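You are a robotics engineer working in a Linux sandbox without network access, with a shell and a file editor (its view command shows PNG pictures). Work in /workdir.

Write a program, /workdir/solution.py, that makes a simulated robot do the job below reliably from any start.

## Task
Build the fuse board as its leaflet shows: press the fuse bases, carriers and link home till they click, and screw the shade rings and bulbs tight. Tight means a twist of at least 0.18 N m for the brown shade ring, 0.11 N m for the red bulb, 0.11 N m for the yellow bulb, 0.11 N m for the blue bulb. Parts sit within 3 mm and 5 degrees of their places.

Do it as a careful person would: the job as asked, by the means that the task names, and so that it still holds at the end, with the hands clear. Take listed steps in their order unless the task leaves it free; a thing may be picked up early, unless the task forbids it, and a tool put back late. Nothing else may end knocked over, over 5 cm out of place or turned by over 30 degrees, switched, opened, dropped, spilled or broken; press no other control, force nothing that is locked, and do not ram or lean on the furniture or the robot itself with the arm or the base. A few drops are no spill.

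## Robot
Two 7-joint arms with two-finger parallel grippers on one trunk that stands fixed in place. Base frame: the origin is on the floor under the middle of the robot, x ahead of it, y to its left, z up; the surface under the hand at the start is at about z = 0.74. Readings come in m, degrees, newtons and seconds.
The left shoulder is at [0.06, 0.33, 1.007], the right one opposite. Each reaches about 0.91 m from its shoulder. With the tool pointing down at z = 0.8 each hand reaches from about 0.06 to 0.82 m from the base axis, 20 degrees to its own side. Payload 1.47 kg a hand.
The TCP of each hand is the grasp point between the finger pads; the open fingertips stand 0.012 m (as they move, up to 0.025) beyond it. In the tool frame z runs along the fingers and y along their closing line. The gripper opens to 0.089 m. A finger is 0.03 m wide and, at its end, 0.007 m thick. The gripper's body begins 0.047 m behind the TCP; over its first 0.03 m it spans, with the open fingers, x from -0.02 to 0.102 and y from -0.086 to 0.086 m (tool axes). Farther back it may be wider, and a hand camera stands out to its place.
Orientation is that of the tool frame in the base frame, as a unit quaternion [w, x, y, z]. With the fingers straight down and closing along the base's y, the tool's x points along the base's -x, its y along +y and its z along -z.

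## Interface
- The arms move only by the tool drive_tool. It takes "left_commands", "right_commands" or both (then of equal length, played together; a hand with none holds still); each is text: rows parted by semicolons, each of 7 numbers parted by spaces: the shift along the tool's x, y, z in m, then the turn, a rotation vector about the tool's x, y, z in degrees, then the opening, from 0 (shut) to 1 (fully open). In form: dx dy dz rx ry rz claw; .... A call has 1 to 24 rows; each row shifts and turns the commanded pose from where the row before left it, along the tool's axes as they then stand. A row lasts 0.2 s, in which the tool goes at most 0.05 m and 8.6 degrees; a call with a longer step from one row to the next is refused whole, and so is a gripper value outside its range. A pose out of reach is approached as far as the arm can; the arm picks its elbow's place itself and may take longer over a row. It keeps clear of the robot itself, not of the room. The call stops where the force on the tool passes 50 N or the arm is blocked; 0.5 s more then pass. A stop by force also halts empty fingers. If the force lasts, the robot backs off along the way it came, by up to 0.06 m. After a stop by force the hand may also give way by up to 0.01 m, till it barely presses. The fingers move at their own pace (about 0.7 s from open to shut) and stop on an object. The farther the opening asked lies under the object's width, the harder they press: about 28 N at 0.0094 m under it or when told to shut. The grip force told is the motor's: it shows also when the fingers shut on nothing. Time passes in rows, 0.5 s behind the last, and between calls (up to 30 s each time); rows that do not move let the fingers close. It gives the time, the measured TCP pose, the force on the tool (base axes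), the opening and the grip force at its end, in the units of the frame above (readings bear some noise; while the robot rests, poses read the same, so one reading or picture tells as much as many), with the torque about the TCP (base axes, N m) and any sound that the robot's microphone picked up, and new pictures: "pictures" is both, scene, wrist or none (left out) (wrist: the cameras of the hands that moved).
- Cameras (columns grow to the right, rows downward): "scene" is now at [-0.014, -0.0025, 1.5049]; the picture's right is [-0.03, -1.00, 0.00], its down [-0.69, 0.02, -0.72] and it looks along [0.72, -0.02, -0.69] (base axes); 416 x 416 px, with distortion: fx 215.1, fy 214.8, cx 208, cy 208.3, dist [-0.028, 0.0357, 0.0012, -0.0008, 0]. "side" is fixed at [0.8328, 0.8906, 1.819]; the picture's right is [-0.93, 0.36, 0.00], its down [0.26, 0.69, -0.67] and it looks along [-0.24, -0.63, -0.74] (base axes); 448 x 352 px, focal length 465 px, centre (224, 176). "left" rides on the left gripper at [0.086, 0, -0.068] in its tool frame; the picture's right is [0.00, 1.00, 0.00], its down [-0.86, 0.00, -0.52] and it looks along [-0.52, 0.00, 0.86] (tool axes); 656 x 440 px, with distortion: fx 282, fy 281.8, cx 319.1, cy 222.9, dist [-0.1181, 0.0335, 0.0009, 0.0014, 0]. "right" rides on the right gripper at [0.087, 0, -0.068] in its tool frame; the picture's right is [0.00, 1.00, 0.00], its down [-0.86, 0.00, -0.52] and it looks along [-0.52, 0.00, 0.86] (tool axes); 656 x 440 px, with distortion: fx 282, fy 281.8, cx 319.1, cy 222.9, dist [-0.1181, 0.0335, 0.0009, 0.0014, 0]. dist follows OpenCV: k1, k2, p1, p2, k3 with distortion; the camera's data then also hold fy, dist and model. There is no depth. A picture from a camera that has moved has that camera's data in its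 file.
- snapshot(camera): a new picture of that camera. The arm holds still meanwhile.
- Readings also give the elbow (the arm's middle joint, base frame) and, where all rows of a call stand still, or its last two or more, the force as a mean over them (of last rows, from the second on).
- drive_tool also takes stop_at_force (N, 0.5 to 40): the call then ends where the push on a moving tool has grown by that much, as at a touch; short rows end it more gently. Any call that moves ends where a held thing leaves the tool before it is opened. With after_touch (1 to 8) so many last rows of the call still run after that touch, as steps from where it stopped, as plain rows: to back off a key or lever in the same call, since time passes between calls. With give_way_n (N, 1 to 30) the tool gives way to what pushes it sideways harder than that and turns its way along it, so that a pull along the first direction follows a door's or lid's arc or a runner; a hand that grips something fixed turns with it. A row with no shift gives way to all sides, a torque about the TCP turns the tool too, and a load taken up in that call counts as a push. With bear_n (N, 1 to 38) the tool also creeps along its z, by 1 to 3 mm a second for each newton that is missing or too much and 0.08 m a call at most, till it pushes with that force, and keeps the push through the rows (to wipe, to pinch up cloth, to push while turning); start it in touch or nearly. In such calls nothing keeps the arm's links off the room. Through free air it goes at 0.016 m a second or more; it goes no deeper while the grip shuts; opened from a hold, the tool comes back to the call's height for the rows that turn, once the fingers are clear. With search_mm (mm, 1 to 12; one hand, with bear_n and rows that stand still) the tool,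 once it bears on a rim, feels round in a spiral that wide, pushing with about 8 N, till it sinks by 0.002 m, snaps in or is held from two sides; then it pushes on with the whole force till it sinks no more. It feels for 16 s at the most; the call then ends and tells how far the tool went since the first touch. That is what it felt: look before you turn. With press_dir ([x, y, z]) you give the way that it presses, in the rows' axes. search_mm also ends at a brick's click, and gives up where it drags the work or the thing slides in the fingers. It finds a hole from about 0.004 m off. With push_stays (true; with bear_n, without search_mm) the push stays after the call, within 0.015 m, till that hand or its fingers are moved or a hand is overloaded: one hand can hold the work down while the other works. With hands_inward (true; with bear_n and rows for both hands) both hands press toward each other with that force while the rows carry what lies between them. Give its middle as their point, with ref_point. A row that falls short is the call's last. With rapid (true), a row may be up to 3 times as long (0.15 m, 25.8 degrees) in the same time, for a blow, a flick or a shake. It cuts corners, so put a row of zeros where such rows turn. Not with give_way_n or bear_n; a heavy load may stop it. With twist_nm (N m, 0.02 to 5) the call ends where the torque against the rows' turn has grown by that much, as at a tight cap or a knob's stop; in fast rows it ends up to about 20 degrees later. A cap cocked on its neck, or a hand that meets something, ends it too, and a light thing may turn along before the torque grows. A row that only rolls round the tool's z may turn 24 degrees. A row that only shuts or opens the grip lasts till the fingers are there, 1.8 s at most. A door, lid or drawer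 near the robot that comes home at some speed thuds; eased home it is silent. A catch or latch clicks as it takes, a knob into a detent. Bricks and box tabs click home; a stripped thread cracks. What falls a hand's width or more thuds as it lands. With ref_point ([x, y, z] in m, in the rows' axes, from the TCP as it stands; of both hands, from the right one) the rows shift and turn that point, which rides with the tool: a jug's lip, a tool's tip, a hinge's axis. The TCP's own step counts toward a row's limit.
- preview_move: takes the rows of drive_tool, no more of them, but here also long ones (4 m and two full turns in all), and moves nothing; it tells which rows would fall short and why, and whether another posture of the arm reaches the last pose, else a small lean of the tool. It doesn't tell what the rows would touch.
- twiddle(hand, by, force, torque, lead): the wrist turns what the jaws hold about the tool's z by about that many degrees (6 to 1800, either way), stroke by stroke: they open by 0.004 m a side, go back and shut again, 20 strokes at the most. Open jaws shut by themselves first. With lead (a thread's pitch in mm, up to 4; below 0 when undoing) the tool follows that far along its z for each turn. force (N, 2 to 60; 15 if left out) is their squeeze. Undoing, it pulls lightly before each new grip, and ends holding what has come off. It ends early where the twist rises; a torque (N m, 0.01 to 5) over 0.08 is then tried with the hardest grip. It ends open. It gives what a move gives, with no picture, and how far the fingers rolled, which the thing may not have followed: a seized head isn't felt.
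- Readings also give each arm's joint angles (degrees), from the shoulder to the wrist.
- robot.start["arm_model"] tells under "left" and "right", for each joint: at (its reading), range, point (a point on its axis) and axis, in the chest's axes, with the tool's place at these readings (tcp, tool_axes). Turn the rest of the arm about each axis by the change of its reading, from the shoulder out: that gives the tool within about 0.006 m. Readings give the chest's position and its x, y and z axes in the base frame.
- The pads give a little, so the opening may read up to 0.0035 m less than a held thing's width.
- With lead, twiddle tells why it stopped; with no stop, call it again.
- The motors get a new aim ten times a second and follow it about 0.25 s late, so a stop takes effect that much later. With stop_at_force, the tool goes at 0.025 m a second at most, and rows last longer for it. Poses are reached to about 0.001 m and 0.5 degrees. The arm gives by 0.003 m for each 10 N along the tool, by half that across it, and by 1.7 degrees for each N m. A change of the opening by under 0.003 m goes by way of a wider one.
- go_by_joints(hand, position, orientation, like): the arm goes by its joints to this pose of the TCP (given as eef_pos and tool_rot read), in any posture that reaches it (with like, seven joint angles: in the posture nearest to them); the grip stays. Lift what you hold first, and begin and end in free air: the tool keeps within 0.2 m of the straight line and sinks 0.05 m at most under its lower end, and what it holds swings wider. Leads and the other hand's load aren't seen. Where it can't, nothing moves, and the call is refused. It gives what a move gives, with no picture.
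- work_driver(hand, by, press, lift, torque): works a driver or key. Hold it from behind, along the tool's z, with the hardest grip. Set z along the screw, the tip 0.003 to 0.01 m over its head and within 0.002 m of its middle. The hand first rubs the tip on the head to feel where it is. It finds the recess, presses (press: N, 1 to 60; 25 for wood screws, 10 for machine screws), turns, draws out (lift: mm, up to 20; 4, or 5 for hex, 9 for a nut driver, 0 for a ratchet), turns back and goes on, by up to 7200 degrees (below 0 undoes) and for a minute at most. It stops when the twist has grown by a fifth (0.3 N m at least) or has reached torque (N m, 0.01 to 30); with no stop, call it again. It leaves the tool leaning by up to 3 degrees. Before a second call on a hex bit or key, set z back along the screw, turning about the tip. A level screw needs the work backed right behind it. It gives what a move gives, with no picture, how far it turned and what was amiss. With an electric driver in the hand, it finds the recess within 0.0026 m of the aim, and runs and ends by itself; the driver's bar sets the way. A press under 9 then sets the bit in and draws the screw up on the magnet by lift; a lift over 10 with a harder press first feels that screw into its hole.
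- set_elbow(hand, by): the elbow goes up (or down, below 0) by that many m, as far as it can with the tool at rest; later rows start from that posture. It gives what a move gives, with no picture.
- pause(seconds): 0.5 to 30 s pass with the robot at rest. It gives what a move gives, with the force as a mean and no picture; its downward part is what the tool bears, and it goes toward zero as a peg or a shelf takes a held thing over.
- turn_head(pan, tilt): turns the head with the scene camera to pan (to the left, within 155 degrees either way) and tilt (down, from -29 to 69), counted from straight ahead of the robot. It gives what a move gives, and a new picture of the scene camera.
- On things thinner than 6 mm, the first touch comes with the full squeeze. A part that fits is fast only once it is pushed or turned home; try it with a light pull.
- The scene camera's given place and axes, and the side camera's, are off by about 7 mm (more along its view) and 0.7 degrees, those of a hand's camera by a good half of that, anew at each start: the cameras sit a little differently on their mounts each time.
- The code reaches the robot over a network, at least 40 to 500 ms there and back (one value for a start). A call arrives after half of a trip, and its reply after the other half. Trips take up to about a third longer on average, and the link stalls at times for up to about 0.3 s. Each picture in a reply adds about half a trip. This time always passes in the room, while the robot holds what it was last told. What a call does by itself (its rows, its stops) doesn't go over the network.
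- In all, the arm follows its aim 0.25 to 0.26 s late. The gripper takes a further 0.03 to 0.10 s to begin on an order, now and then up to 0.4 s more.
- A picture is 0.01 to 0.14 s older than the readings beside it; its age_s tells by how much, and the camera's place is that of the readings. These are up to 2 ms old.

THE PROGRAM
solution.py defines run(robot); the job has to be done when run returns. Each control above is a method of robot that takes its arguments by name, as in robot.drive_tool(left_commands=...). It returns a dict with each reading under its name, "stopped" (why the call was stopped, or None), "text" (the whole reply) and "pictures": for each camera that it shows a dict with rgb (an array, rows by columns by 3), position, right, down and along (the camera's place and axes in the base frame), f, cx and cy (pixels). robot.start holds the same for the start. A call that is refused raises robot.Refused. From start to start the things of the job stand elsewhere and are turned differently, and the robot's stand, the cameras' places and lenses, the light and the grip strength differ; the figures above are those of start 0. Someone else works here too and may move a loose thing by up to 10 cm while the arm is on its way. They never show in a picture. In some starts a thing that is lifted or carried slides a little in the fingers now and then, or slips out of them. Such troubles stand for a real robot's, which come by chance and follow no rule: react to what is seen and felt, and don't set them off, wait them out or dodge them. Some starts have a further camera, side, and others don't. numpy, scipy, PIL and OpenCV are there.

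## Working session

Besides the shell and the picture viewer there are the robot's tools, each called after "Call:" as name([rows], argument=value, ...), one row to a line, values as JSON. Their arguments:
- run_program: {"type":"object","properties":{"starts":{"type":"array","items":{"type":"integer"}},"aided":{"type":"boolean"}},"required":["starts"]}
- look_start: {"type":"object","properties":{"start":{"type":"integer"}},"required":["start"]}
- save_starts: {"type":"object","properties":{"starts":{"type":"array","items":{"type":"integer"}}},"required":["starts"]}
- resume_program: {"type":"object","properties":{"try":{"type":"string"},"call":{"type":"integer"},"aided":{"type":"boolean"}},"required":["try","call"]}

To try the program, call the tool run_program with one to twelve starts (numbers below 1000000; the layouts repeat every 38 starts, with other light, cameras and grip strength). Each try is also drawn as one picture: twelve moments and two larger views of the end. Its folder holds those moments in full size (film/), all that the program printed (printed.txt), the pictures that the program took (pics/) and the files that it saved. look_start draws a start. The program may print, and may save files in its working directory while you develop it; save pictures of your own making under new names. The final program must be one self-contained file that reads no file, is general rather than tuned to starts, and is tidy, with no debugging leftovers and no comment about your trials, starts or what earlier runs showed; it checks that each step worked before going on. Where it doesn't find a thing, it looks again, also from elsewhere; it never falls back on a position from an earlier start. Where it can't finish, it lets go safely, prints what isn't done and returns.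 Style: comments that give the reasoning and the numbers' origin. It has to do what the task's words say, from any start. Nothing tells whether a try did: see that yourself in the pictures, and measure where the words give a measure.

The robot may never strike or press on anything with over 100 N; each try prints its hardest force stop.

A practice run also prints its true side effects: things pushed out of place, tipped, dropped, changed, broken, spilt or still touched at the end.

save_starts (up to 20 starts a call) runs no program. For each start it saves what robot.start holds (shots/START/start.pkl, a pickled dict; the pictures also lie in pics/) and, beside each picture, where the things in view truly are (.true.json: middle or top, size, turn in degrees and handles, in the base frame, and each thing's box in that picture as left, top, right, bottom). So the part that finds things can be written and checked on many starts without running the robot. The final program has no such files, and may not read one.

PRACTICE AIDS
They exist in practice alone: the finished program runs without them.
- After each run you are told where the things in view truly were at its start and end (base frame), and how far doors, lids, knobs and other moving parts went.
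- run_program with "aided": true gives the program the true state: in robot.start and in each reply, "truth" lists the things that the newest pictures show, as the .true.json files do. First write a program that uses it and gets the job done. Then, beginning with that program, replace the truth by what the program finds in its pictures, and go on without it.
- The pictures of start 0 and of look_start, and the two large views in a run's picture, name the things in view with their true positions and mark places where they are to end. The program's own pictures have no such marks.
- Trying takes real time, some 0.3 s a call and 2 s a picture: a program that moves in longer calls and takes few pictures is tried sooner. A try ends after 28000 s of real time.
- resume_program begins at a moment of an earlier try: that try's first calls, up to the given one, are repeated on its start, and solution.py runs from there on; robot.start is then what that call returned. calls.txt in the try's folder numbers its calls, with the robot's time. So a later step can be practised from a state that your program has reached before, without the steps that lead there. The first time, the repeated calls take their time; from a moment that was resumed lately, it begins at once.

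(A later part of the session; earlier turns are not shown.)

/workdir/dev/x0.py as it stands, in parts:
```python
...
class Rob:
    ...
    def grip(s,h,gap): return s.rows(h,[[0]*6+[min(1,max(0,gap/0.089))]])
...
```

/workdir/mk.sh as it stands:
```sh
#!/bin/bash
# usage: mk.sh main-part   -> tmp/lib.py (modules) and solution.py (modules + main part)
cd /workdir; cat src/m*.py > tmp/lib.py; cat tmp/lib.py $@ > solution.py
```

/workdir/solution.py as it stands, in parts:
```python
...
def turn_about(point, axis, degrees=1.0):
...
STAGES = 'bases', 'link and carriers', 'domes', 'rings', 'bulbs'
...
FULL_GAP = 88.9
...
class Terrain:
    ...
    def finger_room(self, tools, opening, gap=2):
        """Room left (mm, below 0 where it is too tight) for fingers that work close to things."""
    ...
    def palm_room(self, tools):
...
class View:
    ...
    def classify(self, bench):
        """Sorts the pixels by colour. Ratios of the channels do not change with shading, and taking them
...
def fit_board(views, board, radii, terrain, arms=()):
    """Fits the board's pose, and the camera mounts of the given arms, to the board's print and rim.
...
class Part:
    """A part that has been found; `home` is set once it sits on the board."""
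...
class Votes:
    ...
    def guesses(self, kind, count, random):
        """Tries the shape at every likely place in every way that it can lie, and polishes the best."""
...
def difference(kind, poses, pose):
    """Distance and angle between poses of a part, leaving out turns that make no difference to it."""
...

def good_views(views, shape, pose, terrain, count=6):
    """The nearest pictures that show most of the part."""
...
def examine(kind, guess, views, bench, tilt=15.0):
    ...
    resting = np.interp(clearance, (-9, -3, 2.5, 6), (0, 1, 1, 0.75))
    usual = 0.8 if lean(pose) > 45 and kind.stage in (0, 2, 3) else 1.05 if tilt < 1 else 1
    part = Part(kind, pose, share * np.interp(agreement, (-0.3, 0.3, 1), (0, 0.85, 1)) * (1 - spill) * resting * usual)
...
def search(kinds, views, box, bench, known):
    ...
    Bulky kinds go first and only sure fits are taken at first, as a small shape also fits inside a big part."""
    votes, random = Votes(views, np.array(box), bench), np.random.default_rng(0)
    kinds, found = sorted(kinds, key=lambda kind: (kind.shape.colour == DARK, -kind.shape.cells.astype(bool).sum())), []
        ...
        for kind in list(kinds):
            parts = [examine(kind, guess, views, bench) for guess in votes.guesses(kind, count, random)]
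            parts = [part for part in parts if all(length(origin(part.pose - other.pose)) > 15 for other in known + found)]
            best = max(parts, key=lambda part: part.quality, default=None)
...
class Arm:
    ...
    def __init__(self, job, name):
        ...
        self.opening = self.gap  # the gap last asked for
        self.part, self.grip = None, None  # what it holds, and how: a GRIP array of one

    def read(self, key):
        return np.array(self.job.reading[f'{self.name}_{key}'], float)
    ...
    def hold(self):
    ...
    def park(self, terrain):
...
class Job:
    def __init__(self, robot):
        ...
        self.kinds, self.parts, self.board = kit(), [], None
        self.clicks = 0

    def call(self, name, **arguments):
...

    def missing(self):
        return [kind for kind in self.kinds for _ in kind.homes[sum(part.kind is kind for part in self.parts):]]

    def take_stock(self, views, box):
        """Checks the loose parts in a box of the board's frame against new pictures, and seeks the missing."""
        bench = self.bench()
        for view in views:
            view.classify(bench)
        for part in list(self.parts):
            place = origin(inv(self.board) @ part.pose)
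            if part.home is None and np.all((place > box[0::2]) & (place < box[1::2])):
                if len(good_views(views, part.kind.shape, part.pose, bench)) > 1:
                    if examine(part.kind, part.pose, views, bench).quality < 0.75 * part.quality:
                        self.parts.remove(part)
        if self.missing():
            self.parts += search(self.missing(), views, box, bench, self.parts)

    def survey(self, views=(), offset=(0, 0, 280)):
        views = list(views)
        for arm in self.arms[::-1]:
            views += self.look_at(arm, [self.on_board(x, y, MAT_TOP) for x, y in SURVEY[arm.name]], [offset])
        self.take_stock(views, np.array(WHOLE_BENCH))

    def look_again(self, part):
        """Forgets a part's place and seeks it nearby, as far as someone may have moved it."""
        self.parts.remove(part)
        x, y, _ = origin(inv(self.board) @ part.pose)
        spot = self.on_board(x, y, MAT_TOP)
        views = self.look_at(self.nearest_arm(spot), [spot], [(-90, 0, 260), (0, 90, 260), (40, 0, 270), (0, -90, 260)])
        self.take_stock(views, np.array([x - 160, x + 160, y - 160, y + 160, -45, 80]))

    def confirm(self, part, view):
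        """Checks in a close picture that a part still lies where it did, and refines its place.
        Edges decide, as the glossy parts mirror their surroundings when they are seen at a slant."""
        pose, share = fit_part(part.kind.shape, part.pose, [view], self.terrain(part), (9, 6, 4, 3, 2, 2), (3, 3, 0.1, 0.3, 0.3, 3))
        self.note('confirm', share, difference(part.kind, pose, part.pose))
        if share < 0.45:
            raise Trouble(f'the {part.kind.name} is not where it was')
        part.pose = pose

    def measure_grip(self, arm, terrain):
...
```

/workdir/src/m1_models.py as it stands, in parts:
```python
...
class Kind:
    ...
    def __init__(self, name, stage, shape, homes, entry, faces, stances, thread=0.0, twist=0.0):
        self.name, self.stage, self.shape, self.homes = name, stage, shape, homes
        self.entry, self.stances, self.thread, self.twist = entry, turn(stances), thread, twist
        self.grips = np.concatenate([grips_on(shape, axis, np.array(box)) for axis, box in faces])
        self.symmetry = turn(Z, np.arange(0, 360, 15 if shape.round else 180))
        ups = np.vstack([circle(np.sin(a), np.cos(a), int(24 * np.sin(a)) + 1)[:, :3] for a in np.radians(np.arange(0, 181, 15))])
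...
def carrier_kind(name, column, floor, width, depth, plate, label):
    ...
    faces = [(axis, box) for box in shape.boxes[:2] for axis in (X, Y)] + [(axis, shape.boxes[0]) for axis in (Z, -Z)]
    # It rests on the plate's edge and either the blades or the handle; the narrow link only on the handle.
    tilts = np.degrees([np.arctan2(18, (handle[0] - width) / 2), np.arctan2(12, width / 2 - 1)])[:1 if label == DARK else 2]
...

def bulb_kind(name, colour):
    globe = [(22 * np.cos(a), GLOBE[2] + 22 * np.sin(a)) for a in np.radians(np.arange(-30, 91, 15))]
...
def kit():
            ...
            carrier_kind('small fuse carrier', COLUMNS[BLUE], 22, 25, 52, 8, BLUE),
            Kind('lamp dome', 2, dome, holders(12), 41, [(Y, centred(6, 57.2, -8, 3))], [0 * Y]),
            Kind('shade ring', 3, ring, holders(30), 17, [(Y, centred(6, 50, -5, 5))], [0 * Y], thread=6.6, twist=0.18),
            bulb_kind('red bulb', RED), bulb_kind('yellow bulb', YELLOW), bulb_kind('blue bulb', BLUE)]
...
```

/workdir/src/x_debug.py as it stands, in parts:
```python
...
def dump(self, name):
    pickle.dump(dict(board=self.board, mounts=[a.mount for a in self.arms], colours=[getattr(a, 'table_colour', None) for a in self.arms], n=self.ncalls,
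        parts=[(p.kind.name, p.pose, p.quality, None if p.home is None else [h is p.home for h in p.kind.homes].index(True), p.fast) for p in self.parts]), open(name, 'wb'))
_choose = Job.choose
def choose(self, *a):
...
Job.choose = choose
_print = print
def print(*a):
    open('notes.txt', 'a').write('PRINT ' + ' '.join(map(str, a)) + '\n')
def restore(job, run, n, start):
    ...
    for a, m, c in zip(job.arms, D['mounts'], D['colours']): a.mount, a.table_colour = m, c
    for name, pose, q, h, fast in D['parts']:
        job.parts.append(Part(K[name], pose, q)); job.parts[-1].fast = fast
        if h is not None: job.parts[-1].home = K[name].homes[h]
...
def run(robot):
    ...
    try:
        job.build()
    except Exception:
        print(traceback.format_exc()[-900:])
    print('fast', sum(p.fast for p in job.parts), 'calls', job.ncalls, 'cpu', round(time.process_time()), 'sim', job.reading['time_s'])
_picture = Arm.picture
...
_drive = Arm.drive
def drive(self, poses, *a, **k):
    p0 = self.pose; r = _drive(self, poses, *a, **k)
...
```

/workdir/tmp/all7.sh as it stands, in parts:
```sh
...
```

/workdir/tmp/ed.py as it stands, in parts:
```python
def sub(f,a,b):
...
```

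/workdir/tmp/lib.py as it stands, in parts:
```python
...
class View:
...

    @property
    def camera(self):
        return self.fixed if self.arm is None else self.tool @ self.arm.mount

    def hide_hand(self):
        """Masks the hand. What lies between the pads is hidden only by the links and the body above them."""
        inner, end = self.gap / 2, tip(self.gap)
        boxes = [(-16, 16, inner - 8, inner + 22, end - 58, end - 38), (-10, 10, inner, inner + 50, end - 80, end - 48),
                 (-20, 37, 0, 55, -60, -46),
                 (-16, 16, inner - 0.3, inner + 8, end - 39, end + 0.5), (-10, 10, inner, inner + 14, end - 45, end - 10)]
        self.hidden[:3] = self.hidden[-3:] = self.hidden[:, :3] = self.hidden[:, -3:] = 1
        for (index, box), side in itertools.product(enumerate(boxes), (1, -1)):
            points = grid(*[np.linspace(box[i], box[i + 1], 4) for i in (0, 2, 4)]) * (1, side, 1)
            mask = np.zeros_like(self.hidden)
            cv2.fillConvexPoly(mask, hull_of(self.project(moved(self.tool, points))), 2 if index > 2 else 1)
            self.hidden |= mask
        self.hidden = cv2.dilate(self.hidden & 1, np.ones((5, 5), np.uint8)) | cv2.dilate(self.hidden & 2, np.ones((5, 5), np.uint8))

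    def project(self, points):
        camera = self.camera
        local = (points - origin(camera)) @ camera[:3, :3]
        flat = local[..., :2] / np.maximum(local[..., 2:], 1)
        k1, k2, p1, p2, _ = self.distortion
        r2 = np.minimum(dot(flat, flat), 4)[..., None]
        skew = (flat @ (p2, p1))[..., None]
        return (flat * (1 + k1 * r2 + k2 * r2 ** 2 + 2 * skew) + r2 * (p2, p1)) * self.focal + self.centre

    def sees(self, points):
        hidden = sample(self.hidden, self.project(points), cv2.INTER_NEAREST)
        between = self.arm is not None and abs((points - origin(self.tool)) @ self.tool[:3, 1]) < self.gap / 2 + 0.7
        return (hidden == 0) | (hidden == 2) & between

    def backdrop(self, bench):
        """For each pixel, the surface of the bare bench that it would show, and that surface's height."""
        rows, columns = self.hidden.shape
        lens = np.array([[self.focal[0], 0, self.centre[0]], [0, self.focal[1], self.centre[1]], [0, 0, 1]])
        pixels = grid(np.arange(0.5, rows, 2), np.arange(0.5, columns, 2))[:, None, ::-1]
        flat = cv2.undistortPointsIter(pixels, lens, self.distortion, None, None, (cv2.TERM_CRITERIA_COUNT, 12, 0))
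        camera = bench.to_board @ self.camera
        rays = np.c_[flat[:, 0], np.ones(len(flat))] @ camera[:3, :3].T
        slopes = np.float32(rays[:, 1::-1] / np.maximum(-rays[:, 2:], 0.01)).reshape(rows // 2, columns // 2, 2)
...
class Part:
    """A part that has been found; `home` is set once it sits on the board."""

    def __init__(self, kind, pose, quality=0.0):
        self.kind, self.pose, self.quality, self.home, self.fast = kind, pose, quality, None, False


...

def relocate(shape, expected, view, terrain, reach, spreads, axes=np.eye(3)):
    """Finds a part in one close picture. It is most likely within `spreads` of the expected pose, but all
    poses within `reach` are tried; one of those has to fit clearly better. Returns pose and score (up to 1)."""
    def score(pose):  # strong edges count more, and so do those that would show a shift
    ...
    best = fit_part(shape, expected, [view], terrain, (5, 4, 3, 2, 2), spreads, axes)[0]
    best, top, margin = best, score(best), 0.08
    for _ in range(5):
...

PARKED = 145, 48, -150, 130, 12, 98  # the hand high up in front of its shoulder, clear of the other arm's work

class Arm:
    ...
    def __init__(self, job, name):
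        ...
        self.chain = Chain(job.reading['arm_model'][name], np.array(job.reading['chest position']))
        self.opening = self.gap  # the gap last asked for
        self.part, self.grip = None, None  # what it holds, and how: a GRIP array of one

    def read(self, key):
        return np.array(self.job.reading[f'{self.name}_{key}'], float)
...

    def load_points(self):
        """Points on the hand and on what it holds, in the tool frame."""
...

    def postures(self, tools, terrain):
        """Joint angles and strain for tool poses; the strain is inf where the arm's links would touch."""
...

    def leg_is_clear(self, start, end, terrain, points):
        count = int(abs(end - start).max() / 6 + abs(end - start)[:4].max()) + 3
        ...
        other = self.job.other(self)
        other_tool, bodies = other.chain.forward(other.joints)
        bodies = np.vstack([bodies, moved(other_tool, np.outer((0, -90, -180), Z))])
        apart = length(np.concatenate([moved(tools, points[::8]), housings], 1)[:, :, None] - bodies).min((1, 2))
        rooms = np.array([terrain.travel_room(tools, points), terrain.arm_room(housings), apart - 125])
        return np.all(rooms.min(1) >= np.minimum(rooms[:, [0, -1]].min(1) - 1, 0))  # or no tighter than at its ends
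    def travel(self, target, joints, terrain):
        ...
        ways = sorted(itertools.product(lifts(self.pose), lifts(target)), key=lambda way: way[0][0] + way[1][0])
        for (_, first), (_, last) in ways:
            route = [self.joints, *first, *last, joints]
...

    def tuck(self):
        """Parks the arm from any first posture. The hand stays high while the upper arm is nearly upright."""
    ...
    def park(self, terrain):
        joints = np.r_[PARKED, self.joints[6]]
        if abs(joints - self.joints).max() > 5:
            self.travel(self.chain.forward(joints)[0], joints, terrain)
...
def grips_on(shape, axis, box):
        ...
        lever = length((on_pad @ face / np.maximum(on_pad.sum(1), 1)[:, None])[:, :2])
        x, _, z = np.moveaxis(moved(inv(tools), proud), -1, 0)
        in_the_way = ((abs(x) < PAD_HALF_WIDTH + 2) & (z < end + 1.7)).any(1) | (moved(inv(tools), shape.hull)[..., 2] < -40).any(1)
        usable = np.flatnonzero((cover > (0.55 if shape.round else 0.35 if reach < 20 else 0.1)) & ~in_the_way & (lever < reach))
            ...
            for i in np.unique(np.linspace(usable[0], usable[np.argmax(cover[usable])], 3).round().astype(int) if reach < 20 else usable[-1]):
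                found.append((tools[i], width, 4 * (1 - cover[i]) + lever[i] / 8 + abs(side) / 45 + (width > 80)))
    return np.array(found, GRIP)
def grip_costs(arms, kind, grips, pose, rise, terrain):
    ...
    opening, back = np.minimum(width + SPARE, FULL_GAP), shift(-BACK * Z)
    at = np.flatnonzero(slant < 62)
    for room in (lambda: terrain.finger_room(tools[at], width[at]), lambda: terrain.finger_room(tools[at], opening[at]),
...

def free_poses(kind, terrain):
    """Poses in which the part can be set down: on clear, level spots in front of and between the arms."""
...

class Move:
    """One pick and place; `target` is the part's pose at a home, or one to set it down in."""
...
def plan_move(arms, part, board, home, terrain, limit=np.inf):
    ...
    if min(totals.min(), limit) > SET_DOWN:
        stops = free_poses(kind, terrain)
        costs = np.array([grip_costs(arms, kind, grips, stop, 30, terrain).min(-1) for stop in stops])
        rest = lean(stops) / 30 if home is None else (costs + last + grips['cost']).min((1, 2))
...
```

```bash
cd /workdir; cat > tmp/e.py <<'EOF'
exec(open('/workdir/tmp/ed.py').read())
sub('m5','terrain, reach, spreads, axes=np.eye(3)):','terrain, reach, spreads, axes=np.eye(3), margin=0.08):')
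sub('m5','one of those has to fit clearly better.','one of those has to score `margin` more.')
sub('m5','best, top, margin = best, score(best), 0.08','top = score(best)')
sub('m6','PARKED = 145, 48, -150, 130, 12, 98','PARKED = 146, 33, -157, 100, 11, 112')
sub('m6','''        self.opening = self.gap  # the gap last asked for
''','''        self.opening = self.gap  # the gap last asked for
        self.aim = None  # the pose last asked for, while the arm is known to follow it
        self.shunned = []  # tool poses at which something went wrong
''')
cut('m6','    def drive(self','    def load_points','''    @property
    def commanded(self):
        """Every move ends some 0.4 mm off at random. Counting rows from the aim keeps that from adding up."""
        return self.pose if self.aim is None else self.aim

    def order(self, name, **arguments):
        """A call that moves the arm, and after which what it holds has to be still there."""
        reply = self.job.call(name, **arguments)
        self.aim = None
        if self.part and ('left the tool' in (reply['stopped'] or '') or self.gap < self.grip['width'][0] - 4.5):
            part, self.part = self.part, None
            part.pose, part.doubtful = self.pose @ inv(self.hold), True
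            raise Trouble(f'the {part.kind.name} slipped out of the fingers')
        return reply

    def drive(self, poses, step=25.0, **options):
        """Runs straight from pose to pose, in rows of at most `step` mm and 8 degrees. True if it was stopped."""
        rows = []
        for start, end in zip([self.commanded, *poses], poses):
            way, angles = origin(end) - origin(start), turn_of(inv(start) @ end)
            shares = np.linspace(0, 1, int(max(length(way) / step, length(angles) / 8)) + 2)[:, None]
            path = shift(shares * way) @ start @ turn(shares * angles)
            steps = inv(path[:-1]) @ path[1:]
            rows += [' '.join(f'{value:.6f}' for value in (*origin(row) / 1000, *turn_of(row), min(self.opening / 89, 1))) for row in steps]
        for first in range(0, len(rows), 24):
            if self.order('drive_tool', **{f'{self.name}_commands': ';'.join(rows[first:first + 24])}, **options)['stopped']:
                return True
        if 'bear_n' not in options and length(origin(self.pose) - origin(poses[-1])) < 6:
            self.aim = poses[-1]
        return False

    def slide(self, target, step=25.0, **options):
        return self.drive([target], step, **options)

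    def press(self, force, rows, **options):
        """Bears straight down with a force, for some rows."""
        self.drive([self.commanded] * rows, bear_n=force, press_dir=(-self.pose[2, :3]).tolist(), **options)

    def set_gap(self, opening):
        known, self.opening = self.aim, max(opening, 0)
        self.slide(self.commanded)
        self.aim = known

    def back_off(self):
        self.slide(self.commanded @ shift(-BACK * Z), 12)

''')
cut('m6','    def postures(self','    def leg_is_clear','''    def bodies(self, joints):
        """Middles of balls, about 60 mm in radius, that cover the arm and its hand."""
        tools, housings = self.chain.forward(joints)
        return np.concatenate([housings, moved(tools, np.outer((-40, -110, -180), Z))], -2)

    def postures(self, tools, terrain):
        """Joint angles and strain for tool poses; the strain is inf where the arm's links would touch."""
        joints, strain = self.chain.solve(tools)
        fine = np.isfinite(strain)
        bodies, parked = self.bodies(joints[fine]), self.job.other(self).bodies(np.r_[PARKED, 0])
        apart = length(bodies[:, :, None] - parked).min((1, 2))
        strain[fine] += np.where((terrain.arm_room(bodies[:, :-3]) > 0) & (apart > 160), 0, np.inf)
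        for tool in self.shunned:
            strain += 2 * ((length(origin(tools - tool)) < 12) & (np.einsum('nij,ij->n', tools[:, :3, :3], tool[:3, :3]) > 2.9))
        return joints, strain

''')
sub('m6','''        other_tool, bodies = other.chain.forward(other.joints)
        bodies = np.vstack([bodies, moved(other_tool, np.outer((0, -90, -180), Z))])
        apart = length(np.concatenate([moved(tools, points[::8]), housings], 1)[:, :, None] - bodies).min((1, 2))
''','''        apart = length(np.concatenate([moved(tools, points[::8]), housings], 1)[:, :, None] - other.bodies(other.joints)).min((1, 2))
''')
cut('m6','        for (_, first), (_, last) in ways:','    def tuck','''        for middle, ((_, first), (_, last)) in itertools.product(([], [np.r_[PARKED, joints[6]]]), ways):
            route = [self.joints, *first, *middle, *last, joints]
            if all(self.leg_is_clear(a, b, terrain, points) for a, b in zip(route, route[1:])):
                for posture in route[1:-1]:
                    self.leg(posture)
                return self.leg(joints, target)
        self.shunned.append(target)
        raise Trouble(f'no clear way for the {self.name} arm')

    def go(self, target, terrain):
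        """A short way is a straight move; a longer one goes by the joints."""
        change = inv(self.pose) @ target
        if length(origin(change)) < 25 and length(turn_of(change)) < 20:
            return self.slide(target)
        joints, strain = self.postures(target[None], terrain)
        if np.isinf(strain[0]):
            raise Trouble(f'out of the {self.name} arm\\'s reach')
        self.travel(target, joints[0], terrain)

    def leg(self, joints, target=None, splits=3):
        """One move by the joints. The robot refuses a swing that dips or strays far, so that goes in halves."""
        tools = self.chain.forward(np.linspace(self.joints, joints, 9))[0]
        way, target = origin(tools), tools[-1] if target is None else target
        stray = length(way - np.linspace(way[0], way[-1], 9)).max()
        if not splits or (stray < 120 and way[:, 2].min() > way[[0, -1], 2].min() - 30):
            try:
                reply = self.order('go_by_joints', hand=self.name, position=(origin(target) / 1000).tolist(),
                                   orientation=quaternion(target), like=joints.tolist())
                if not reply['stopped'] and length(origin(self.pose) - origin(target)) < 8:
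                    self.aim = target
                    return
                splits = 0
            except self.job.robot.Refused:
                pass
            if not splits:
                self.shunned.append(target)
                raise Trouble(f'the {self.name} arm did not get through')
        self.leg((self.joints + joints) / 2, splits=splits - 1)
        self.leg(joints, target, splits - 1)

''')
sub('m6','abs(joints - self.joints).max() > 5','abs(joints - self.joints).max() > 15')
sub('m5','''    """A part that has been found; `home` is set once it sits on the board."""
''','''    """A part that has been found. `home` is set once it sits on the board, `fast` once it has clicked
    or is tight, and `doubtful` when it may no longer be where `pose` says."""
''')
sub('m5','''        self.kind, self.pose, self.quality, self.home, self.fast = kind, pose, quality, None, False
''','''        self.kind, self.pose, self.quality = kind, pose, quality
        self.home, self.fast, self.doubtful = None, False, False
''')
# planner
sub('m7','''        x, _, z = np.moveaxis(moved(inv(tools), proud), -1, 0)
''','''        cover[(on_pad * (end - z)).max(1) < 5.5] = 0
        x, _, z = np.moveaxis(moved(inv(tools), proud), -1, 0)
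''')
sub('m7','+ abs(side) / 45 + (width > 80)))','+ abs(side) / 45 + (width > 80) + (reach > 20)))')
sub('m7','slant < 62','slant < 67')
cut('m7','def free_poses','class Move','''def free_poses(kind, stances, terrain):
    """Poses in which the part can be set down: on clear, level spots in front of and between the arms."""
    heights, board = terrain.heights[0], inv(terrain.to_board)
    spots = grid(np.arange(-310, 120, 10), np.arange(-380, 381, 10), (TABLE_TOP, MAT_TOP))
    points = moved(board, spots)
    clear = np.zeros(len(spots))
    for level in (TABLE_TOP, MAT_TOP):
        room = cv2.distanceTransform(np.uint8(heights == level), cv2.DIST_L2, 5)
        clear += room[terrain.cells(points)[0]] * (spots[:, 2] == level)
    worth = np.minimum(clear, 80) - 1000 * (clear < length(kind.shape.hull[:, :2]).max() + 12)
    chosen = {np.argmax(worth - 0.2 * length(points[:, :2] - (430, y))) for y in (-150, 0, 150)}
    poses = []
    for stance, spot in itertools.product(stances, sorted(chosen)):
        yaws = [0] if kind.shape.round and lean(stance) < 1 else np.arange(0, 360, 30)
        height = -moved(stance, kind.shape.hull)[:, 2].min()
        poses += list(shift(points[spot] + height * Z) @ turn(Z, yaws) @ stance)
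    return np.array(poses)


''')
sub('m7','''        stops = free_poses(kind, terrain)
''','''        as_it_is = [shift(-origin(part.pose)) @ part.pose] * (home is None)
        stops = free_poses(kind, [*kind.stances, *as_it_is], terrain)
''')
sub('m1','''(6, 57.2, -8, 3))], [0 * Y])''','''(6, 57.2, -8, 3))], [0 * Y, 94 * Y])''')
sub('m1','''(6, 50, -5, 5))], [0 * Y],''','''(6, 50, -5, 5))], [0 * Y],''')
EOF
python3 tmp/e.py; ./mk.sh src/x_debug.py; sed -i 's/arms=\[Arm(job,.left.),Arm(job,.right.)\];/arms=[Arm(job,"left"),Arm(job,"right")]; job.other=lambda a:arms[1-arms.index(a)];/' tmp/p1.py; cat tmp/allp.sh; bash tmp/allp.sh > /dev/null; cat tmp/o1.txt tmp/o2.txt | awk -F'|' '{print $1, $5}' 
```

```text
cd /workdir; ./mk.sh src/x_debug.py; (python3 tmp/p1.py 0 1 2 3 4 5 6 7 8 > tmp/o1.txt 2>&1 &  python3 tmp/p1.py 9 10 11 12 16 18 27 33 35 > tmp/o2.txt 2>&1; wait); head -1 tmp/o1.txt; cat tmp/o1.txt tmp/o2.txt | python3 -c "
import sys
for l in sys.stdin:
    if '|' not in l: continue
    p=l.strip().split(' | '); print(p[0],'|'.join(q for q in p[1:] if q.count('/')>2 or 'NONE' in q or float(q.split('/')[-1])>3))"
5.017609357833862 [1707, 1968, 2181, 1877, 2032, 1851, 1966, 318, 318, 324, 324, 324] 
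0 23   nl NONE(l105 [-40. 256. -19.]) 
1 11   lfc l14/0>0/0.0 
2 6   nl NONE(l104 [  1. 288. -19.]) 
3 12   nl NONE(l105 [ 12. 337. -19.]) 
4 12   nl NONE(l104 [-168.  267.  -31.]) 
5 12   nl NONE(l104 [154. 331. -19.]) 
6 7   nl NONE(l105 [154. 179. -20.]) 
7 11   nl l14/0>0/0.0 
8 11   nl l14/0>0/1.9 
5.123031139373779 [1707, 1968, 2181, 1877, 2032, 1851, 1966, 318, 318, 324, 324, 324] 
9 39   nl NONE(l104 [140. 213. -20.]) 
10 12   nl NONE(l103 [152. 340. -19.]) 
11 12   nl NONE(l104 [-169.  255.  -31.]) 
12 12   nl NONE(l103 [134. 350. -18.]) 
16 31   nl l14/2>0/0.0 
18 18   nl NONE(l104 [135. 344. -19.]) 
27 10   nl l34/30>30/3.6 
33 6   nl NONE(l105 [155. 112. -19.]) 
35 12   nl NONE(l105 [101. 312. -19.]) 
```

```bash
cd /workdir; cat > tmp/e.py <<'EOF'
exec(open('/workdir/tmp/ed.py').read())
cut('m1','    # It rests on the plate','def bulb_kind','''    # It rests on the plate's edge and either the handle or, unless it is as narrow as the link, the blades.
    tilts = np.degrees([np.arctan2(18, (handle[0] - width) / 2), np.arctan2(12, width / 2 - 1)])[:1 if label == DARK else 2]
    kind = Kind(name, 1, shape, [shift((FUSE_ROW, column, floor + top - 12)) @ turn(Z, 90)], 12, faces, np.outer(tilts, Y))
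    if label == DARK:  # laid across its block, the link has room under its ends for a hand that comes in low
        kind.perches = [shift((FUSE_ROW, column, floor + 10.7)) @ turn(Z, yaw) @ shift(-6 * X) @ kind.stances[0] for yaw in (0, 180)]
    return kind


''')
sub('m1','''        self.entry, self.stances, self.thread, self.twist = entry, turn(stances), thread, twist
''','''        self.entry, self.stances, self.thread, self.twist = entry, turn(stances), thread, twist
        self.perches = []  # poses on the board in which it may be set down too
''')
sub('m7','''    poses = []
    for stance, spot''','''    poses = [board @ perch for perch in kind.perches]
    for stance, spot''')
EOF
python3 tmp/e.py; bash tmp/allp.sh ; cat tmp/o1.txt tmp/o2.txt | awk -F'|' '{print $1, $5}' 
```

```text
5.346107006072998 [1707, 1968, 2181, 1877, 2032, 1851, 1966, 318, 318, 324, 324, 324]
0 27 nl l52/15>90/14.8 r34/63>40/6.5|mfc l66/6>120/15.3 l66/25>90/10.3 l14/40>0/1.3|sfc l8/2>90/17.2 l14/46>0/1.8
1 14 nl l52/3>100/13.2 r34/53>50/6.6|sfc l8/26>90/17.3 l14/46>0/1.8
2 8 nl l52/4>100/13.1 r34/53>50/6.6
3 15 nl l52/15>90/14.0 r34/53>50/6.4|sfc l52/46>60/10.6 r14/46>0/1.8|sr r50/30>30/3.7|bb r44/40>40/3.5
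4 14 nl l52/6>110/16.2 r34/53>50/6.6|sfc l52/6>100/10.7 l14/46>0/1.8
5 14 nl l6/17>90/21.2 r34/53>50/6.3|sfc r52/47>60/9.9 l14/46>0/1.8|sr l50/20>20/4.6
6 10 nl l52/5>110/20.0 l52/3>100/11.2 r34/63>40/6.5|sfc l34/27>30/3.4
7 10 sfc l52/7>100/12.5 l14/46>0/1.8
8 11 mfc l66/10>60/10.6 l14/40>0/1.3
9 41 mfb r33/30>140/11.4 r33/30>60/4.2|nl l52/4>100/14.1 l34/63>40/6.5|mfc l8/14>90/14.9 l14/40>0/1.3|sfc r52/14>60/12.2 r14/46>0/1.8
10 14 nl l6/1>90/20.6 r34/53>50/6.5|sfc l52/6>100/10.8 l14/46>0/1.8
11 15 nl l34/4>100/15.2 l34/63>40/6.7|sfc l52/13>50/9.7 l14/46>0/1.8
12 14 nl l52/3>100/13.4 r34/53>50/6.6|sfc l34/6>100/11.4 l14/46>0/1.8
16 30 lfb l40/35>140/11.8 l40/30>60/4.3|sfc l34/6>100/11.5 l14/46>0/1.8|sr r50/20>20/4.0
18 21 nl l34/4>100/14.4 r34/53>50/6.5|mfc r66/25>90/12.1 l14/40>0/1.3|sfc l34/6>100/12.6 l14/46>0/1.8
27 10 nl l34/30>30/3.6|sfc l52/27>80/11.3 r14/46>0/1.8
33 8 nl l6/10>90/21.9 l34/63>40/6.5|sr r50/20>20/3.3|rb r44/41>40/3.1|bb r44/50>30/3.9
35 16 nl l52/25>130/19.3 r52/3>100/12.7 r34/53>50/6.2|sfc l34/4>50/5.1
5.346107006072998 [1707, 1968, 2181, 1877, 2032, 1851, 1966, 318, 318, 324, 324, 324] 
0 27   nl l52/15>90/14.8 r34/63>40/6.5 
1 14   lfc l14/0>0/0.0 
2 8   nl l52/4>100/13.1 r34/53>50/6.6 
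3 15   nl l52/15>90/14.0 r34/53>50/6.4 
4 14   nl l52/6>110/16.2 r34/53>50/6.6 
5 14   nl l6/17>90/21.2 r34/53>50/6.3 
6 10   nl l52/5>110/20.0 l52/3>100/11.2 r34/63>40/6.5 
7 10   nl l14/0>0/0.0 
8 11   nl l14/0>0/1.9 
5.185070276260376 [1707, 1968, 2181, 1877, 2032, 1851, 1966, 318, 318, 324, 324, 324] 
9 41   nl l52/4>100/14.1 l34/63>40/6.5 
10 14   nl l6/1>90/20.6 r34/53>50/6.5 
11 15   nl l34/4>100/15.2 l34/63>40/6.7 
12 14   nl l52/3>100/13.4 r34/53>50/6.6 
16 30   nl l14/2>0/0.0 
18 21   nl l34/4>100/14.4 r34/53>50/6.5 
27 10   nl l34/30>30/3.6 
33 8   nl l6/10>90/21.9 l34/63>40/6.5 
35 16   nl l52/25>130/19.3 r52/3>100/12.7 r34/53>50/6.2 
```

```bash
cd /workdir; cat > tmp/e.py <<'EOF'
exec(open('/workdir/tmp/ed.py').read())
cut('m8','    def missing(self)',None,'''    def missing(self):
        return [kind for kind in self.kinds for _ in kind.homes[sum(part.kind is kind for part in self.parts):]]

    def free_homes(self, kind):
        return [home for home in kind.homes if not any(part.home is home for part in self.parts)]

    def take_stock(self, views, box):
        """Checks the loose parts in a box of the board's frame against new pictures, and seeks the missing."""
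        bench = self.bench()
        for view in views:
            view.classify(bench)
        for part in list(self.parts):
            place = origin(inv(self.board) @ part.pose)
            if part.home is None and np.all((place > box[0::2]) & (place < box[1::2])):
                if len(good_views(views, part.kind.shape, part.pose, bench)) > 1:
                    if examine(part.kind, part.pose, views, bench).quality < 0.75 * part.quality:
                        self.note('gone', part.kind.name)
                        self.parts.remove(part)
        for part in search(self.missing(), views, box, bench, self.parts):
            self.note('found', part.kind.name, part.quality, origin(part.pose), lean(part.pose))
            self.parts.append(part)
            for home in self.free_homes(part.kind):
                if part.kind.stage >= 2 and sits_over(part.kind, inv(self.board) @ part.pose, home, part.kind.thread + 1.5):
                    part.home, part.pose, part.fast = home, self.board @ home, not part.kind.thread

    def survey(self, views=()):
        """Looks over the whole bench, from another angle each time, and adds a second round if need be."""
        views = list(views)
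        for _ in range(2):
            offset = next(self.angles)
            for arm in self.arms[::-1]:
                views += self.look_at(arm, [self.on_board(x, y, MAT_TOP) for x, y in SURVEY[arm.name]], [offset])
            self.take_stock(views, np.array(WHOLE_BENCH))
            if not self.missing():
                return

    def look_again(self, part):
        """Seeks a part near its last place, as far as someone may have moved it, and then everywhere."""
        x, y, _ = origin(inv(self.board) @ part.pose)
        spot = self.on_board(x, y, MAT_TOP)
        views = self.look_at(self.nearest_arm(spot), [spot], [(-90, 0, 260), (0, 90, 260), (40, 0, 270), (0, -90, 260)])
        self.parts.remove(part)
        self.take_stock(views, np.array([x - 160, x + 160, y - 160, y + 160, -45, 100]))
        if self.missing():
            self.survey()

    def confirm(self, part, view):
        """Checks in a close picture that a part still lies where it did, and refines its place.
        Edges decide, as the glossy parts mirror their surroundings when they are seen at a slant."""
        swing = 0 if part.kind.shape.round and lean(part.pose) < 10 else 10
        pose, score = relocate(part.kind.shape, part.pose, view, self.terrain(part), (9, 9, 0, 0, 0, swing), (2, 2, 0.2, 0.4, 0.4, 2))
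        self.note('confirm', score, difference(part.kind, pose, part.pose))
        if score < 0.4:
            raise Trouble(f'the {part.kind.name} is not where it was')
        part.pose = pose

    def measure_grip(self, arm, terrain):
        """Finds how the part sits in the hand. It can only have slid along the pads or turned on them.
        The fingers hide much of it, so a slide is believed on less evidence once the part has missed its place."""
        view, expected, axes = arm.picture(), arm.pose @ inv(arm.hold), arm.pose[:3, :3]
        pose, score = relocate(arm.part.kind.shape, expected, view, terrain, (12, 0, 12, 0, 21, 0), (0.6, 0.1, 0.6, 0.1, 1.2, 0.1),
                               axes, 0.03 if arm.missed else 0.15)
        self.note('grip', score, (origin(pose) - origin(expected)) @ axes, turn_of(pose @ inv(expected)) @ axes)
        if score > 0.3:
            arm.grip['tool'] = inv(pose) @ arm.pose

    def inspect(self, arm, part):
        """Checks that a part sits in its place, and follows the board, which shifts a little within its stops."""
        view = arm.look(origin(part.pose) * (1, 0.7, 1), np.array([-130, 0, 190]), self.terrain())
        board, share = fit_board([view], self.board, (5, 3, 2, 2), self.terrain())
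        self.note('board', share, origin(inv(self.board) @ board), turn_of(inv(self.board) @ board)[2])
        if share > 0.5:
            self.board = board
        for other in self.parts:
            if other.home is not None:
                other.pose = self.board @ other.home
        pose, score = relocate(part.kind.shape, part.pose, view, self.terrain(part), (1.5, 1.5, 24, 0, 0, 0), (0.5, 0.5, 2, 1, 1, 1))
        self.note('seat', score, origin(pose) - origin(part.pose), lean(pose))
        if part.kind.stage >= 2 and (score < 0.35 or length(origin(pose - part.pose)) > 2.5):  # for the others the click tells
            part.home, part.fast, part.doubtful = None, False, True
            raise Trouble(f'the {part.kind.name} does not look seated')

    # ------------------------------------------------------------ handling

    def pick(self, move):
        arm, part, width = move.arm, move.part, move.grip['width'][0]
        self.note('move', part.kind.name, arm.name, width, 180 - lean(part.pose @ move.approach), 180 - lean(move.grip['tool'][0]), move.home is None, move.cost)
        openings = np.minimum(width + np.array([SPARE, 10, 13, 16]), FULL_GAP)
        roomy = self.terrain(part).finger_room(part.pose @ move.approach, np.minimum(openings + 3, FULL_GAP)) > 0
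        opening, terrain = openings[roomy].max(initial=openings[0]), self.terrain()
        self.other(arm).park(terrain)
        arm.set_gap(opening)
        arm.go(part.pose @ move.approach @ shift(-BACK * Z), terrain)
        part.doubtful = True
        self.confirm(part, arm.picture())
        tool = part.pose @ move.approach
        arm.slide(tool @ shift((10 - BACK) * Z))
        if not arm.slide(tool, 4, stop_at_force=6):
            arm.set_gap(width - SQUEEZE)
            self.note('gap', arm.gap - width)
            if -3.5 < arm.gap - width < 2.5:  # the pads give by up to 3.5 mm
                arm.part, arm.grip, arm.missed, part.doubtful = part, move.grip, False, False
                if not arm.slide(shift(30 * Z) @ tool, 5, stop_at_force=10):
                    return
                arm.part, part.doubtful = None, True
        arm.shunned.append(tool)
        arm.set_gap(opening)
        arm.back_off()
        raise Trouble(f'the fingers did not get hold of the {part.kind.name}')

    def bring(self, move):
        """Carries the held part over its target, and returns the tool's pose there. The part
        may slide in the fingers on the way, so its place in the hand is measured on arrival."""
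        arm, kind, terrain = move.arm, move.part.kind, self.terrain(move.part)
        target, rise = (move.target, 30) if move.home is None else (shift(kind.thread * Z) @ move.target, kind.entry - kind.thread + 15)
        for _ in range(3):
            if move.home is None:
                costs = grip_costs([arm], kind, arm.grip, target, rise, terrain)[0, 0]
            else:
                costs = home_costs([arm], kind, arm.grip, move.target, terrain)[0, 0]
            if np.isinf(costs).all():
                raise Trouble(f'the {kind.name} has slid too far in the fingers')
            turned, before = target @ kind.symmetry[np.argmin(costs)], arm.hold.copy()
            arm.go(shift(rise * Z) @ turned @ before, terrain)
            self.measure_grip(arm, terrain)
            if max(np.divide(difference(kind, inv(arm.hold), inv(before)), (2.5, 4))) < 1:
                return turned @ arm.hold
        arm.shunned.append(turned @ arm.hold)
        raise Trouble(f'the {kind.name} keeps sliding in the fingers')

    def set_down(self, move):
        arm, tool = move.arm, self.bring(move)
        touched = arm.slide(shift(5 * Z) @ tool, 4, stop_at_force=4) or arm.slide(shift(-8 * Z) @ tool, 0.6, stop_at_force=2.5)
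        height = (origin(arm.pose) - origin(tool))[2]
        self.note('down', origin(arm.pose) - origin(tool))
        move.part.pose, move.part.doubtful = move.target, not touched or abs(height) > 4
        arm.let_go()

    def insert(self, move):
        """Lowers the part into its place, feeling for the hole where it meets a rim, and presses it till it clicks."""
        arm, part, kind, tool = move.arm, move.part, move.part.kind, self.bring(move)
        depth, clicks, snaps = kind.entry - kind.thread, self.clicks, kind.stage < 2
        height = lambda: (origin(arm.pose) - origin(tool))[2]
        if not arm.slide(shift((depth + 2.5) * Z) @ tool, 3, stop_at_force=4):
            arm.slide(shift(-4 * Z) @ tool, 0.8, stop_at_force=3 if snaps else 2)
            self.note('lowered', origin(arm.pose) - origin(tool), arm.read('wrist_force'))
            if height() > (depth - 3 if snaps else 2.5):
                arm.press(12 if snaps else 4, 2, search_mm=3)
                self.note('searched', origin(arm.pose) - origin(tool), self.clicks - clicks)
        for force in (12, 22, 32):  # the catches take about 7 N
            if snaps and self.clicks == clicks and height() < depth - 2:
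                arm.press(force, 8)
                self.note('pressed', origin(arm.pose) - origin(tool), arm.read('wrist_force'), self.clicks - clicks)
        if not (self.clicks > clicks if snaps else height() < 2.5):
            arm.shunned.append(tool)
            arm.missed = True
            held_fast = arm.slide(shift((depth + 15 - height()) * Z) @ arm.pose, 2, stop_at_force=20) and height() < depth - 2
            if not held_fast:
                raise Trouble(f'the {kind.name} did not go in')
        if kind.thread:
            self.start_thread(arm, origin(move.target))
        part.home, part.pose, part.fast = move.home, move.target, not kind.thread
        arm.let_go()
        if part.fast:
            self.inspect(arm, part)

    # ------------------------------------------------------------ screwing

    def stroke(self, arm, poses):
        """Turns the gripped part through poses 7.5 degrees apart, following the thread down (the leads
        are 2 and 4 mm). True if the twist rose; a running thread takes up to 0.1 N m."""
        drop = np.arange(1, len(poses) + 1)[:, None] * 7.5 * 3 / 360 * Z
        return arm.drive(list(shift(-drop) @ poses), twist_nm=0.15)

    def twist(self, arm, centre):
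        """The torque with which the part resists being turned clockwise, about its own axis."""
        lever = (origin(arm.pose) - centre) / 1000
        return (arm.read('torque') + np.cross(lever, arm.read('wrist_force')))[2]

    def start_thread(self, arm, centre):
        terrain = self.terrain(arm.part)
        poses = turn_about(centre, Z, -7.5 * np.arange(1, 17)) @ arm.pose
        free = np.isfinite(arm.postures(poses, terrain)[1]) & (terrain.palm_room(poses) > 0)
        free &= terrain.finger_room(poses, arm.grip['width'][0] + SPARE) > 0
        count = max(np.argmin(np.r_[free, False]), 4)
        self.note('start', count, self.stroke(arm, poses[:count]), self.twist(arm, centre), arm.read('wrist_force'))

    def screw(self, part):
        """Turns the part stroke by stroke until it resists with 0.2 N m more than the twist asked."""
        kind, centre = part.kind, origin(part.pose)
        width = kind.grips['width'][0]
        arm, poses = plan_strokes(self.arms, part, self.terrain(part))
        self.note('strokes', arm.name, len(poses), 180 - lean(poses[0]))
        terrain = self.terrain()
        self.other(arm).park(terrain)
        arm.set_gap(width + 12)
        arm.go(poses[0] @ shift(-BACK * Z), terrain)
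        amiss, turned = arm.slide(poses[0], 4, stop_at_force=8), 0.0
        while not (amiss or part.fast):
            arm.set_gap(width - SQUEEZE)
            slack = self.twist(arm, centre)
            amiss = abs(arm.gap - width) > 4 or turned > 1800  # a whole thread takes 1200 degrees at most
            if not amiss and self.stroke(arm, poses[1:]):
                twists = [self.twist(arm, centre)]
                for _ in range(8):
                    arm.slide(turn_about(centre, Z, -2.5) @ arm.commanded)
                    twists.append(self.twist(arm, centre))
                    part.fast = twists[-1] > kind.twist + 0.2
                    if part.fast:
                        break
                self.note('twists', turned, slack, np.array(twists), arm.read('wrist_force'))
            done = np.argmin(length(turn_of(inv(arm.pose) @ poses)))
            turned += max(7.5 * done, 45)
            arm.set_gap(width + 12)
            if not (amiss or part.fast):
                arm.drive(poses[:max(done, 1)][::-1])
        self.note('turned', turned, arm.gap)
        arm.back_off()
        if amiss:
            part.home, part.doubtful = None, True
            arm.shunned.append(poses[0])
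            raise Trouble(f'the {kind.name} did not get tight')
        self.inspect(arm, part)

    # ------------------------------------------------------------ order of work

    def choose(self, stage, loose):
        """The next move of a stage: in the leaflet's order, with as few set-downs as can be.
        Parts that have fallen on the board go first, then those nearest to it."""
        loose = sorted(loose, key=lambda part: (part.pose[2, 3] < self.board[2, 3], length(origin(part.pose - self.board))))
        for kind in [kind for kind in self.kinds if kind.stage == stage]:
            for home, limit, part in itertools.product(self.free_homes(kind), (SET_DOWN, np.inf), loose):
                move = part.kind is kind and plan_move(self.arms, part, self.board, home, self.terrain(part), limit)
                if move:
                    return move

    def make_room(self, stage, loose):
        """A move that takes away the nearest neighbour of a part that the fingers cannot get at."""
        pairs = [(length(origin(part.pose - other.pose)), other) for part in loose if part.kind.stage == stage
                 for other in loose if other is not part]
        for distance, other in sorted(pairs, key=lambda pair: pair[0]):
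            move = distance < 110 and plan_move(self.arms, other, self.board, None, self.terrain(other))
            if move:
                return move

    def advance(self, stage):
        """Does the next thing that a stage needs."""
        for arm in self.arms:
            if arm.part:
                arm.part.pose = arm.pose @ inv(arm.hold)
                move = self.choose(stage, [arm.part]) or plan_move(self.arms, arm.part, self.board, None, self.terrain(arm.part))
                self.note('replan', move and move.home is None, move and move.cost)
                return self.deliver(move) if move else arm.put_away()
        for part in self.parts:
            if part.doubtful:
                return self.look_again(part)
        for part in self.parts:
            if part.home is not None and not part.fast:
                return self.screw(part)
        loose = [part for part in self.parts if part.home is None]
        move = self.choose(stage, loose) or self.make_room(stage, loose)
        if move:
            self.pick(move)
            return self.deliver(move)
        self.parts = [part for part in self.parts if part.home is not None or part.kind.stage != stage]
        self.survey()

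    def deliver(self, move):
        (self.set_down if move.home is None else self.insert)(move)

    def undone(self, stage):
        return [kind.name for kind in self.kinds if kind.stage == stage
                for _ in kind.homes[sum(part.kind is kind and part.fast for part in self.parts):]]

    def build(self):
        self.survey(self.calibrate())
        for stage in range(len(STAGES)):
            for _ in range(30):
                if self.undone(stage):
                    try:
                        self.advance(stage)
                    except (Trouble, self.robot.Refused) as trouble:
                        print(f'Trying again: {trouble}')
            if self.undone(stage):
                return

    def withdraw(self):
        for arm in self.arms:
            if arm.part:
                arm.put_away()
            arm.park(self.terrain())
''')
sub('m8','''        self.clicks = 0
''','''        self.clicks, self.angles = 0, itertools.cycle([(0, 0, 280), (-100, 0, 220), (-30, 90, 220), (-30, -90, 220)])
''')
sub('m6','''    def load_points''','''    def let_go(self):
        self.part = None
        self.set_gap(self.grip['width'][0] + SPARE)
        self.back_off()

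    def put_away(self):
        """The last resort with a part in the hand: straight down till it touches, and open."""
        self.part.doubtful = True
        self.slide(shift(-150 * Z) @ self.pose, 3, stop_at_force=4)
        self.let_go()

    def load_points''')
sub('m6','''  # what it holds, and how: a GRIP array of one
''','''  # what it holds, and how: a GRIP array of one
        self.missed = False  # whether that part has missed its place since it was picked
''')
sub('m5','''def good_views''','''def sits_over(kind, pose, home, rise):
    """Whether a part stands on the axis of a home, at most `rise` above it."""
    x, y, z = origin(pose - home)
    return np.hypot(x, y) < 2.5 and -2.5 < z < rise and difference(kind, pose, home)[1] < 6


def good_views''')
sub('m5','''    usual = 0.8''','''    if any(sits_over(kind, bench.to_board @ pose, home, kind.entry + 2) for home in kind.homes):
        resting = 1
    usual = 0.8''')
sub('m5','''    votes, random = Votes''','''    if not kinds:
        return []
    votes, random = Votes''')
sub('m5','''            parts = [examine(kind, guess, views, bench) for guess in votes.guesses(kind, count, random)]
''','''            guesses = votes.guesses(kind, count, random)
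            if count == 8:  # colours tell little on the holders, so parts that have begun to go in are tried outright
                guesses += [inv(bench.to_board) @ shift(z * Z) @ home for home in kind.homes for z in np.arange(2, kind.entry, 5)]
            parts = [examine(kind, guess, views, bench) for guess in guesses]
''')
cut('x_debug','_choose = Job.choose','_print = print','''_advance = Job.advance
def advance(self, *a):
    if not any(arm.part for arm in self.arms): dump(self, f'state{self.ncalls}.pk')
    return _advance(self, *a)
Job.advance = advance
''')
sub('x_debug',', p.fast) for p in self.parts]), open',', p.fast, p.doubtful) for p in self.parts]), open')
sub('x_debug','''    for name, pose, q, h, fast in D['parts']:
        job.parts.append(Part(K[name], pose, q)); job.parts[-1].fast = fast''','''    for name, pose, q, h, fast, *more in D['parts']:
        job.parts.append(Part(K[name], pose, q)); job.parts[-1].fast = fast; job.parts[-1].doubtful = any(more)''')
sub('x_debug','''        job.build()
''','''        job.build(); job.withdraw()
''')
sub('x_debug','''    print('fast', sum(p.fast for p in job.parts), 'calls', job.ncalls, 'cpu', round(time.process_time()), 'sim', job.reading['time_s'])''',
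'''    import resource
    for p in (print, _print): p('fast', sum(p.fast for p in job.parts), 'calls', job.ncalls, 'cpu', round(time.process_time()), 'MB', resource.getrusage(0).ru_maxrss // 1000, 'troubles', sum('Trying again' in l for l in open('notes.txt')))''')
sub('x_debug','''    open('notes.txt', 'a').write('PRINT ' + ''','''    open('notes.txt', 'a').write('PRINT ' + ''')
EOF
python3 tmp/e.py; ./mk.sh src/x_debug.py; python3 -c "exec(open('solution.py').read())"; free -m
```

```text
               total        used        free      shared  buff/cache   available
Mem:            3984         398        3534          13         276        3586
Swap:              0           0           0
```

```bash
cd /workdir; time bash tmp/all7.sh
```

```text
start 0 15 35.3 missing ['blue bulb'] maxerr 1.9
    small fuse carrier 0.66 [0.73 0.77 0.06 2.28 6.  ] [-0.72 -0.38  1.75] 105/107 [143. 371. -16.]
start 1 14 32.8 missing ['large fuse base', 'lamp dome'] maxerr 0.7
    red bulb 0.58 [0.64 0.4  0.   0.27 6.  ] [ 0.42  0.41 -0.39] 0/0 [ 130. -285.   10.]
start 2 15 39.9 missing ['lamp dome'] maxerr 1.6
    lamp dome 0.55 [0.77 0.18 0.   1.17 5.  ] [0.34 0.51 1.05] 0/0 [ 150. -443.  -29.]
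start 3 16 37.7 missing [] maxerr 1.2
start 4 15 23.9 missing ['lamp dome'] maxerr 1.3
start 5 16 21.2 missing [] maxerr 1.0
start 6 16 36.6 missing [] maxerr 1.3
    shade ring 0.57 [0.86 0.15 0.01 0.14 6.  ] [-0.01  0.3   0.8 ] 0/0 [  21. -206.  -23.]
    lamp dome 0.50 [0.86 0.09 0.   1.32 6.  ] [ 0.3  -0.    0.98] 0/0 [-184. -183.  -29.]
start 7 15 32.6 missing ['lamp dome'] maxerr 1.7
    yellow bulb 0.74 [0.81 0.62 0.01 1.   5.  ] [0.41 1.24 1.12] 3/0 [ 130. -360.   11.]
    lamp dome 0.47 [0.87 0.08 0.   0.89 6.  ] [-0.02  0.02  0.36] 12/12 [-170.   16.  -24.]
start 8 15 32.6 missing ['lamp dome'] maxerr 3.0
    red bulb 0.93 [ 0.99  0.72  0.   -0.12  4.  ] [ 0.48 -2.95  0.21] 15/0 [ 148. -424.   -5.]
start 9 16 32.6 missing [] maxerr 1.7
    medium fuse base 0.60 [0.82 0.83 0.04 0.53 6.  ] [-0.64  0.12  0.87] 170/11 [-168.   -3.  -22.]
    lamp dome 0.55 [0.7  0.23 0.   0.35 4.  ] [0.26 0.25 0.52] 0/0 [ 143. -447.  -30.]
start 10 16 35.2 missing [] maxerr 2.9
    red bulb 0.79 [ 0.82  0.83  0.   -0.15  4.  ] [-0.01 -2.82  0.48] 11/0 [  -7. -453.   -5.]
    lamp dome 0.56 [0.79 0.2  0.   0.78 6.  ] [-0.43 -0.09  0.27] 14/14 [-163.  -73.  -23.]
    lamp dome 0.46 [0.73 0.13 0.01 0.78 6.  ] [-0.23  0.16  0.64] 0/0 [-174. -182.  -30.]
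start 11 16 41.9 missing [] maxerr 1.0
    large fuse base 0.61 [0.83 0.64 0.   0.57 6.  ] [ 0.13 -0.14  0.38] 171/10 [-164.   40.  -19.]
    lamp dome 0.57 [0.74 0.22 0.   0.82 6.  ] [-0.18 -0.1   0.4 ] 0/0 [-176. -142.  -30.]
start 12 15 31.5 missing ['lamp dome'] maxerr 2.7
    medium fuse base 0.58 [0.64 0.57 0.01 0.92 6.  ] [-1.19  1.43  1.95] 9/11 [-166.  132.  -20.]
start 16 16 35.4 missing [] maxerr 1.2
    large fuse base 0.64 [0.92 0.4  0.   2.09 6.  ] [-0.16 -0.52  0.17] 172/8 [-181.  163.  -20.]
start 18 16 29.3 missing [] maxerr 1.2
    lamp dome 0.59 [0.87 0.15 0.   0.61 6.  ] [0.05 0.15 0.33] 0/0 [-182. -179.  -30.]
start 27 15 23.9 missing ['lamp dome'] maxerr 4.2
    blue bulb 0.74 [0.76 0.83 0.   0.68 5.  ] [ 1.69 -3.74  0.67] 17/0 [  25. -454.   -4.]
start 33 16 22.9 missing [] maxerr 1.4
start 35 16 21.9 missing [] maxerr 0.8
real	4m58.181s
user	9m24.567s
sys	0m6.303s
```

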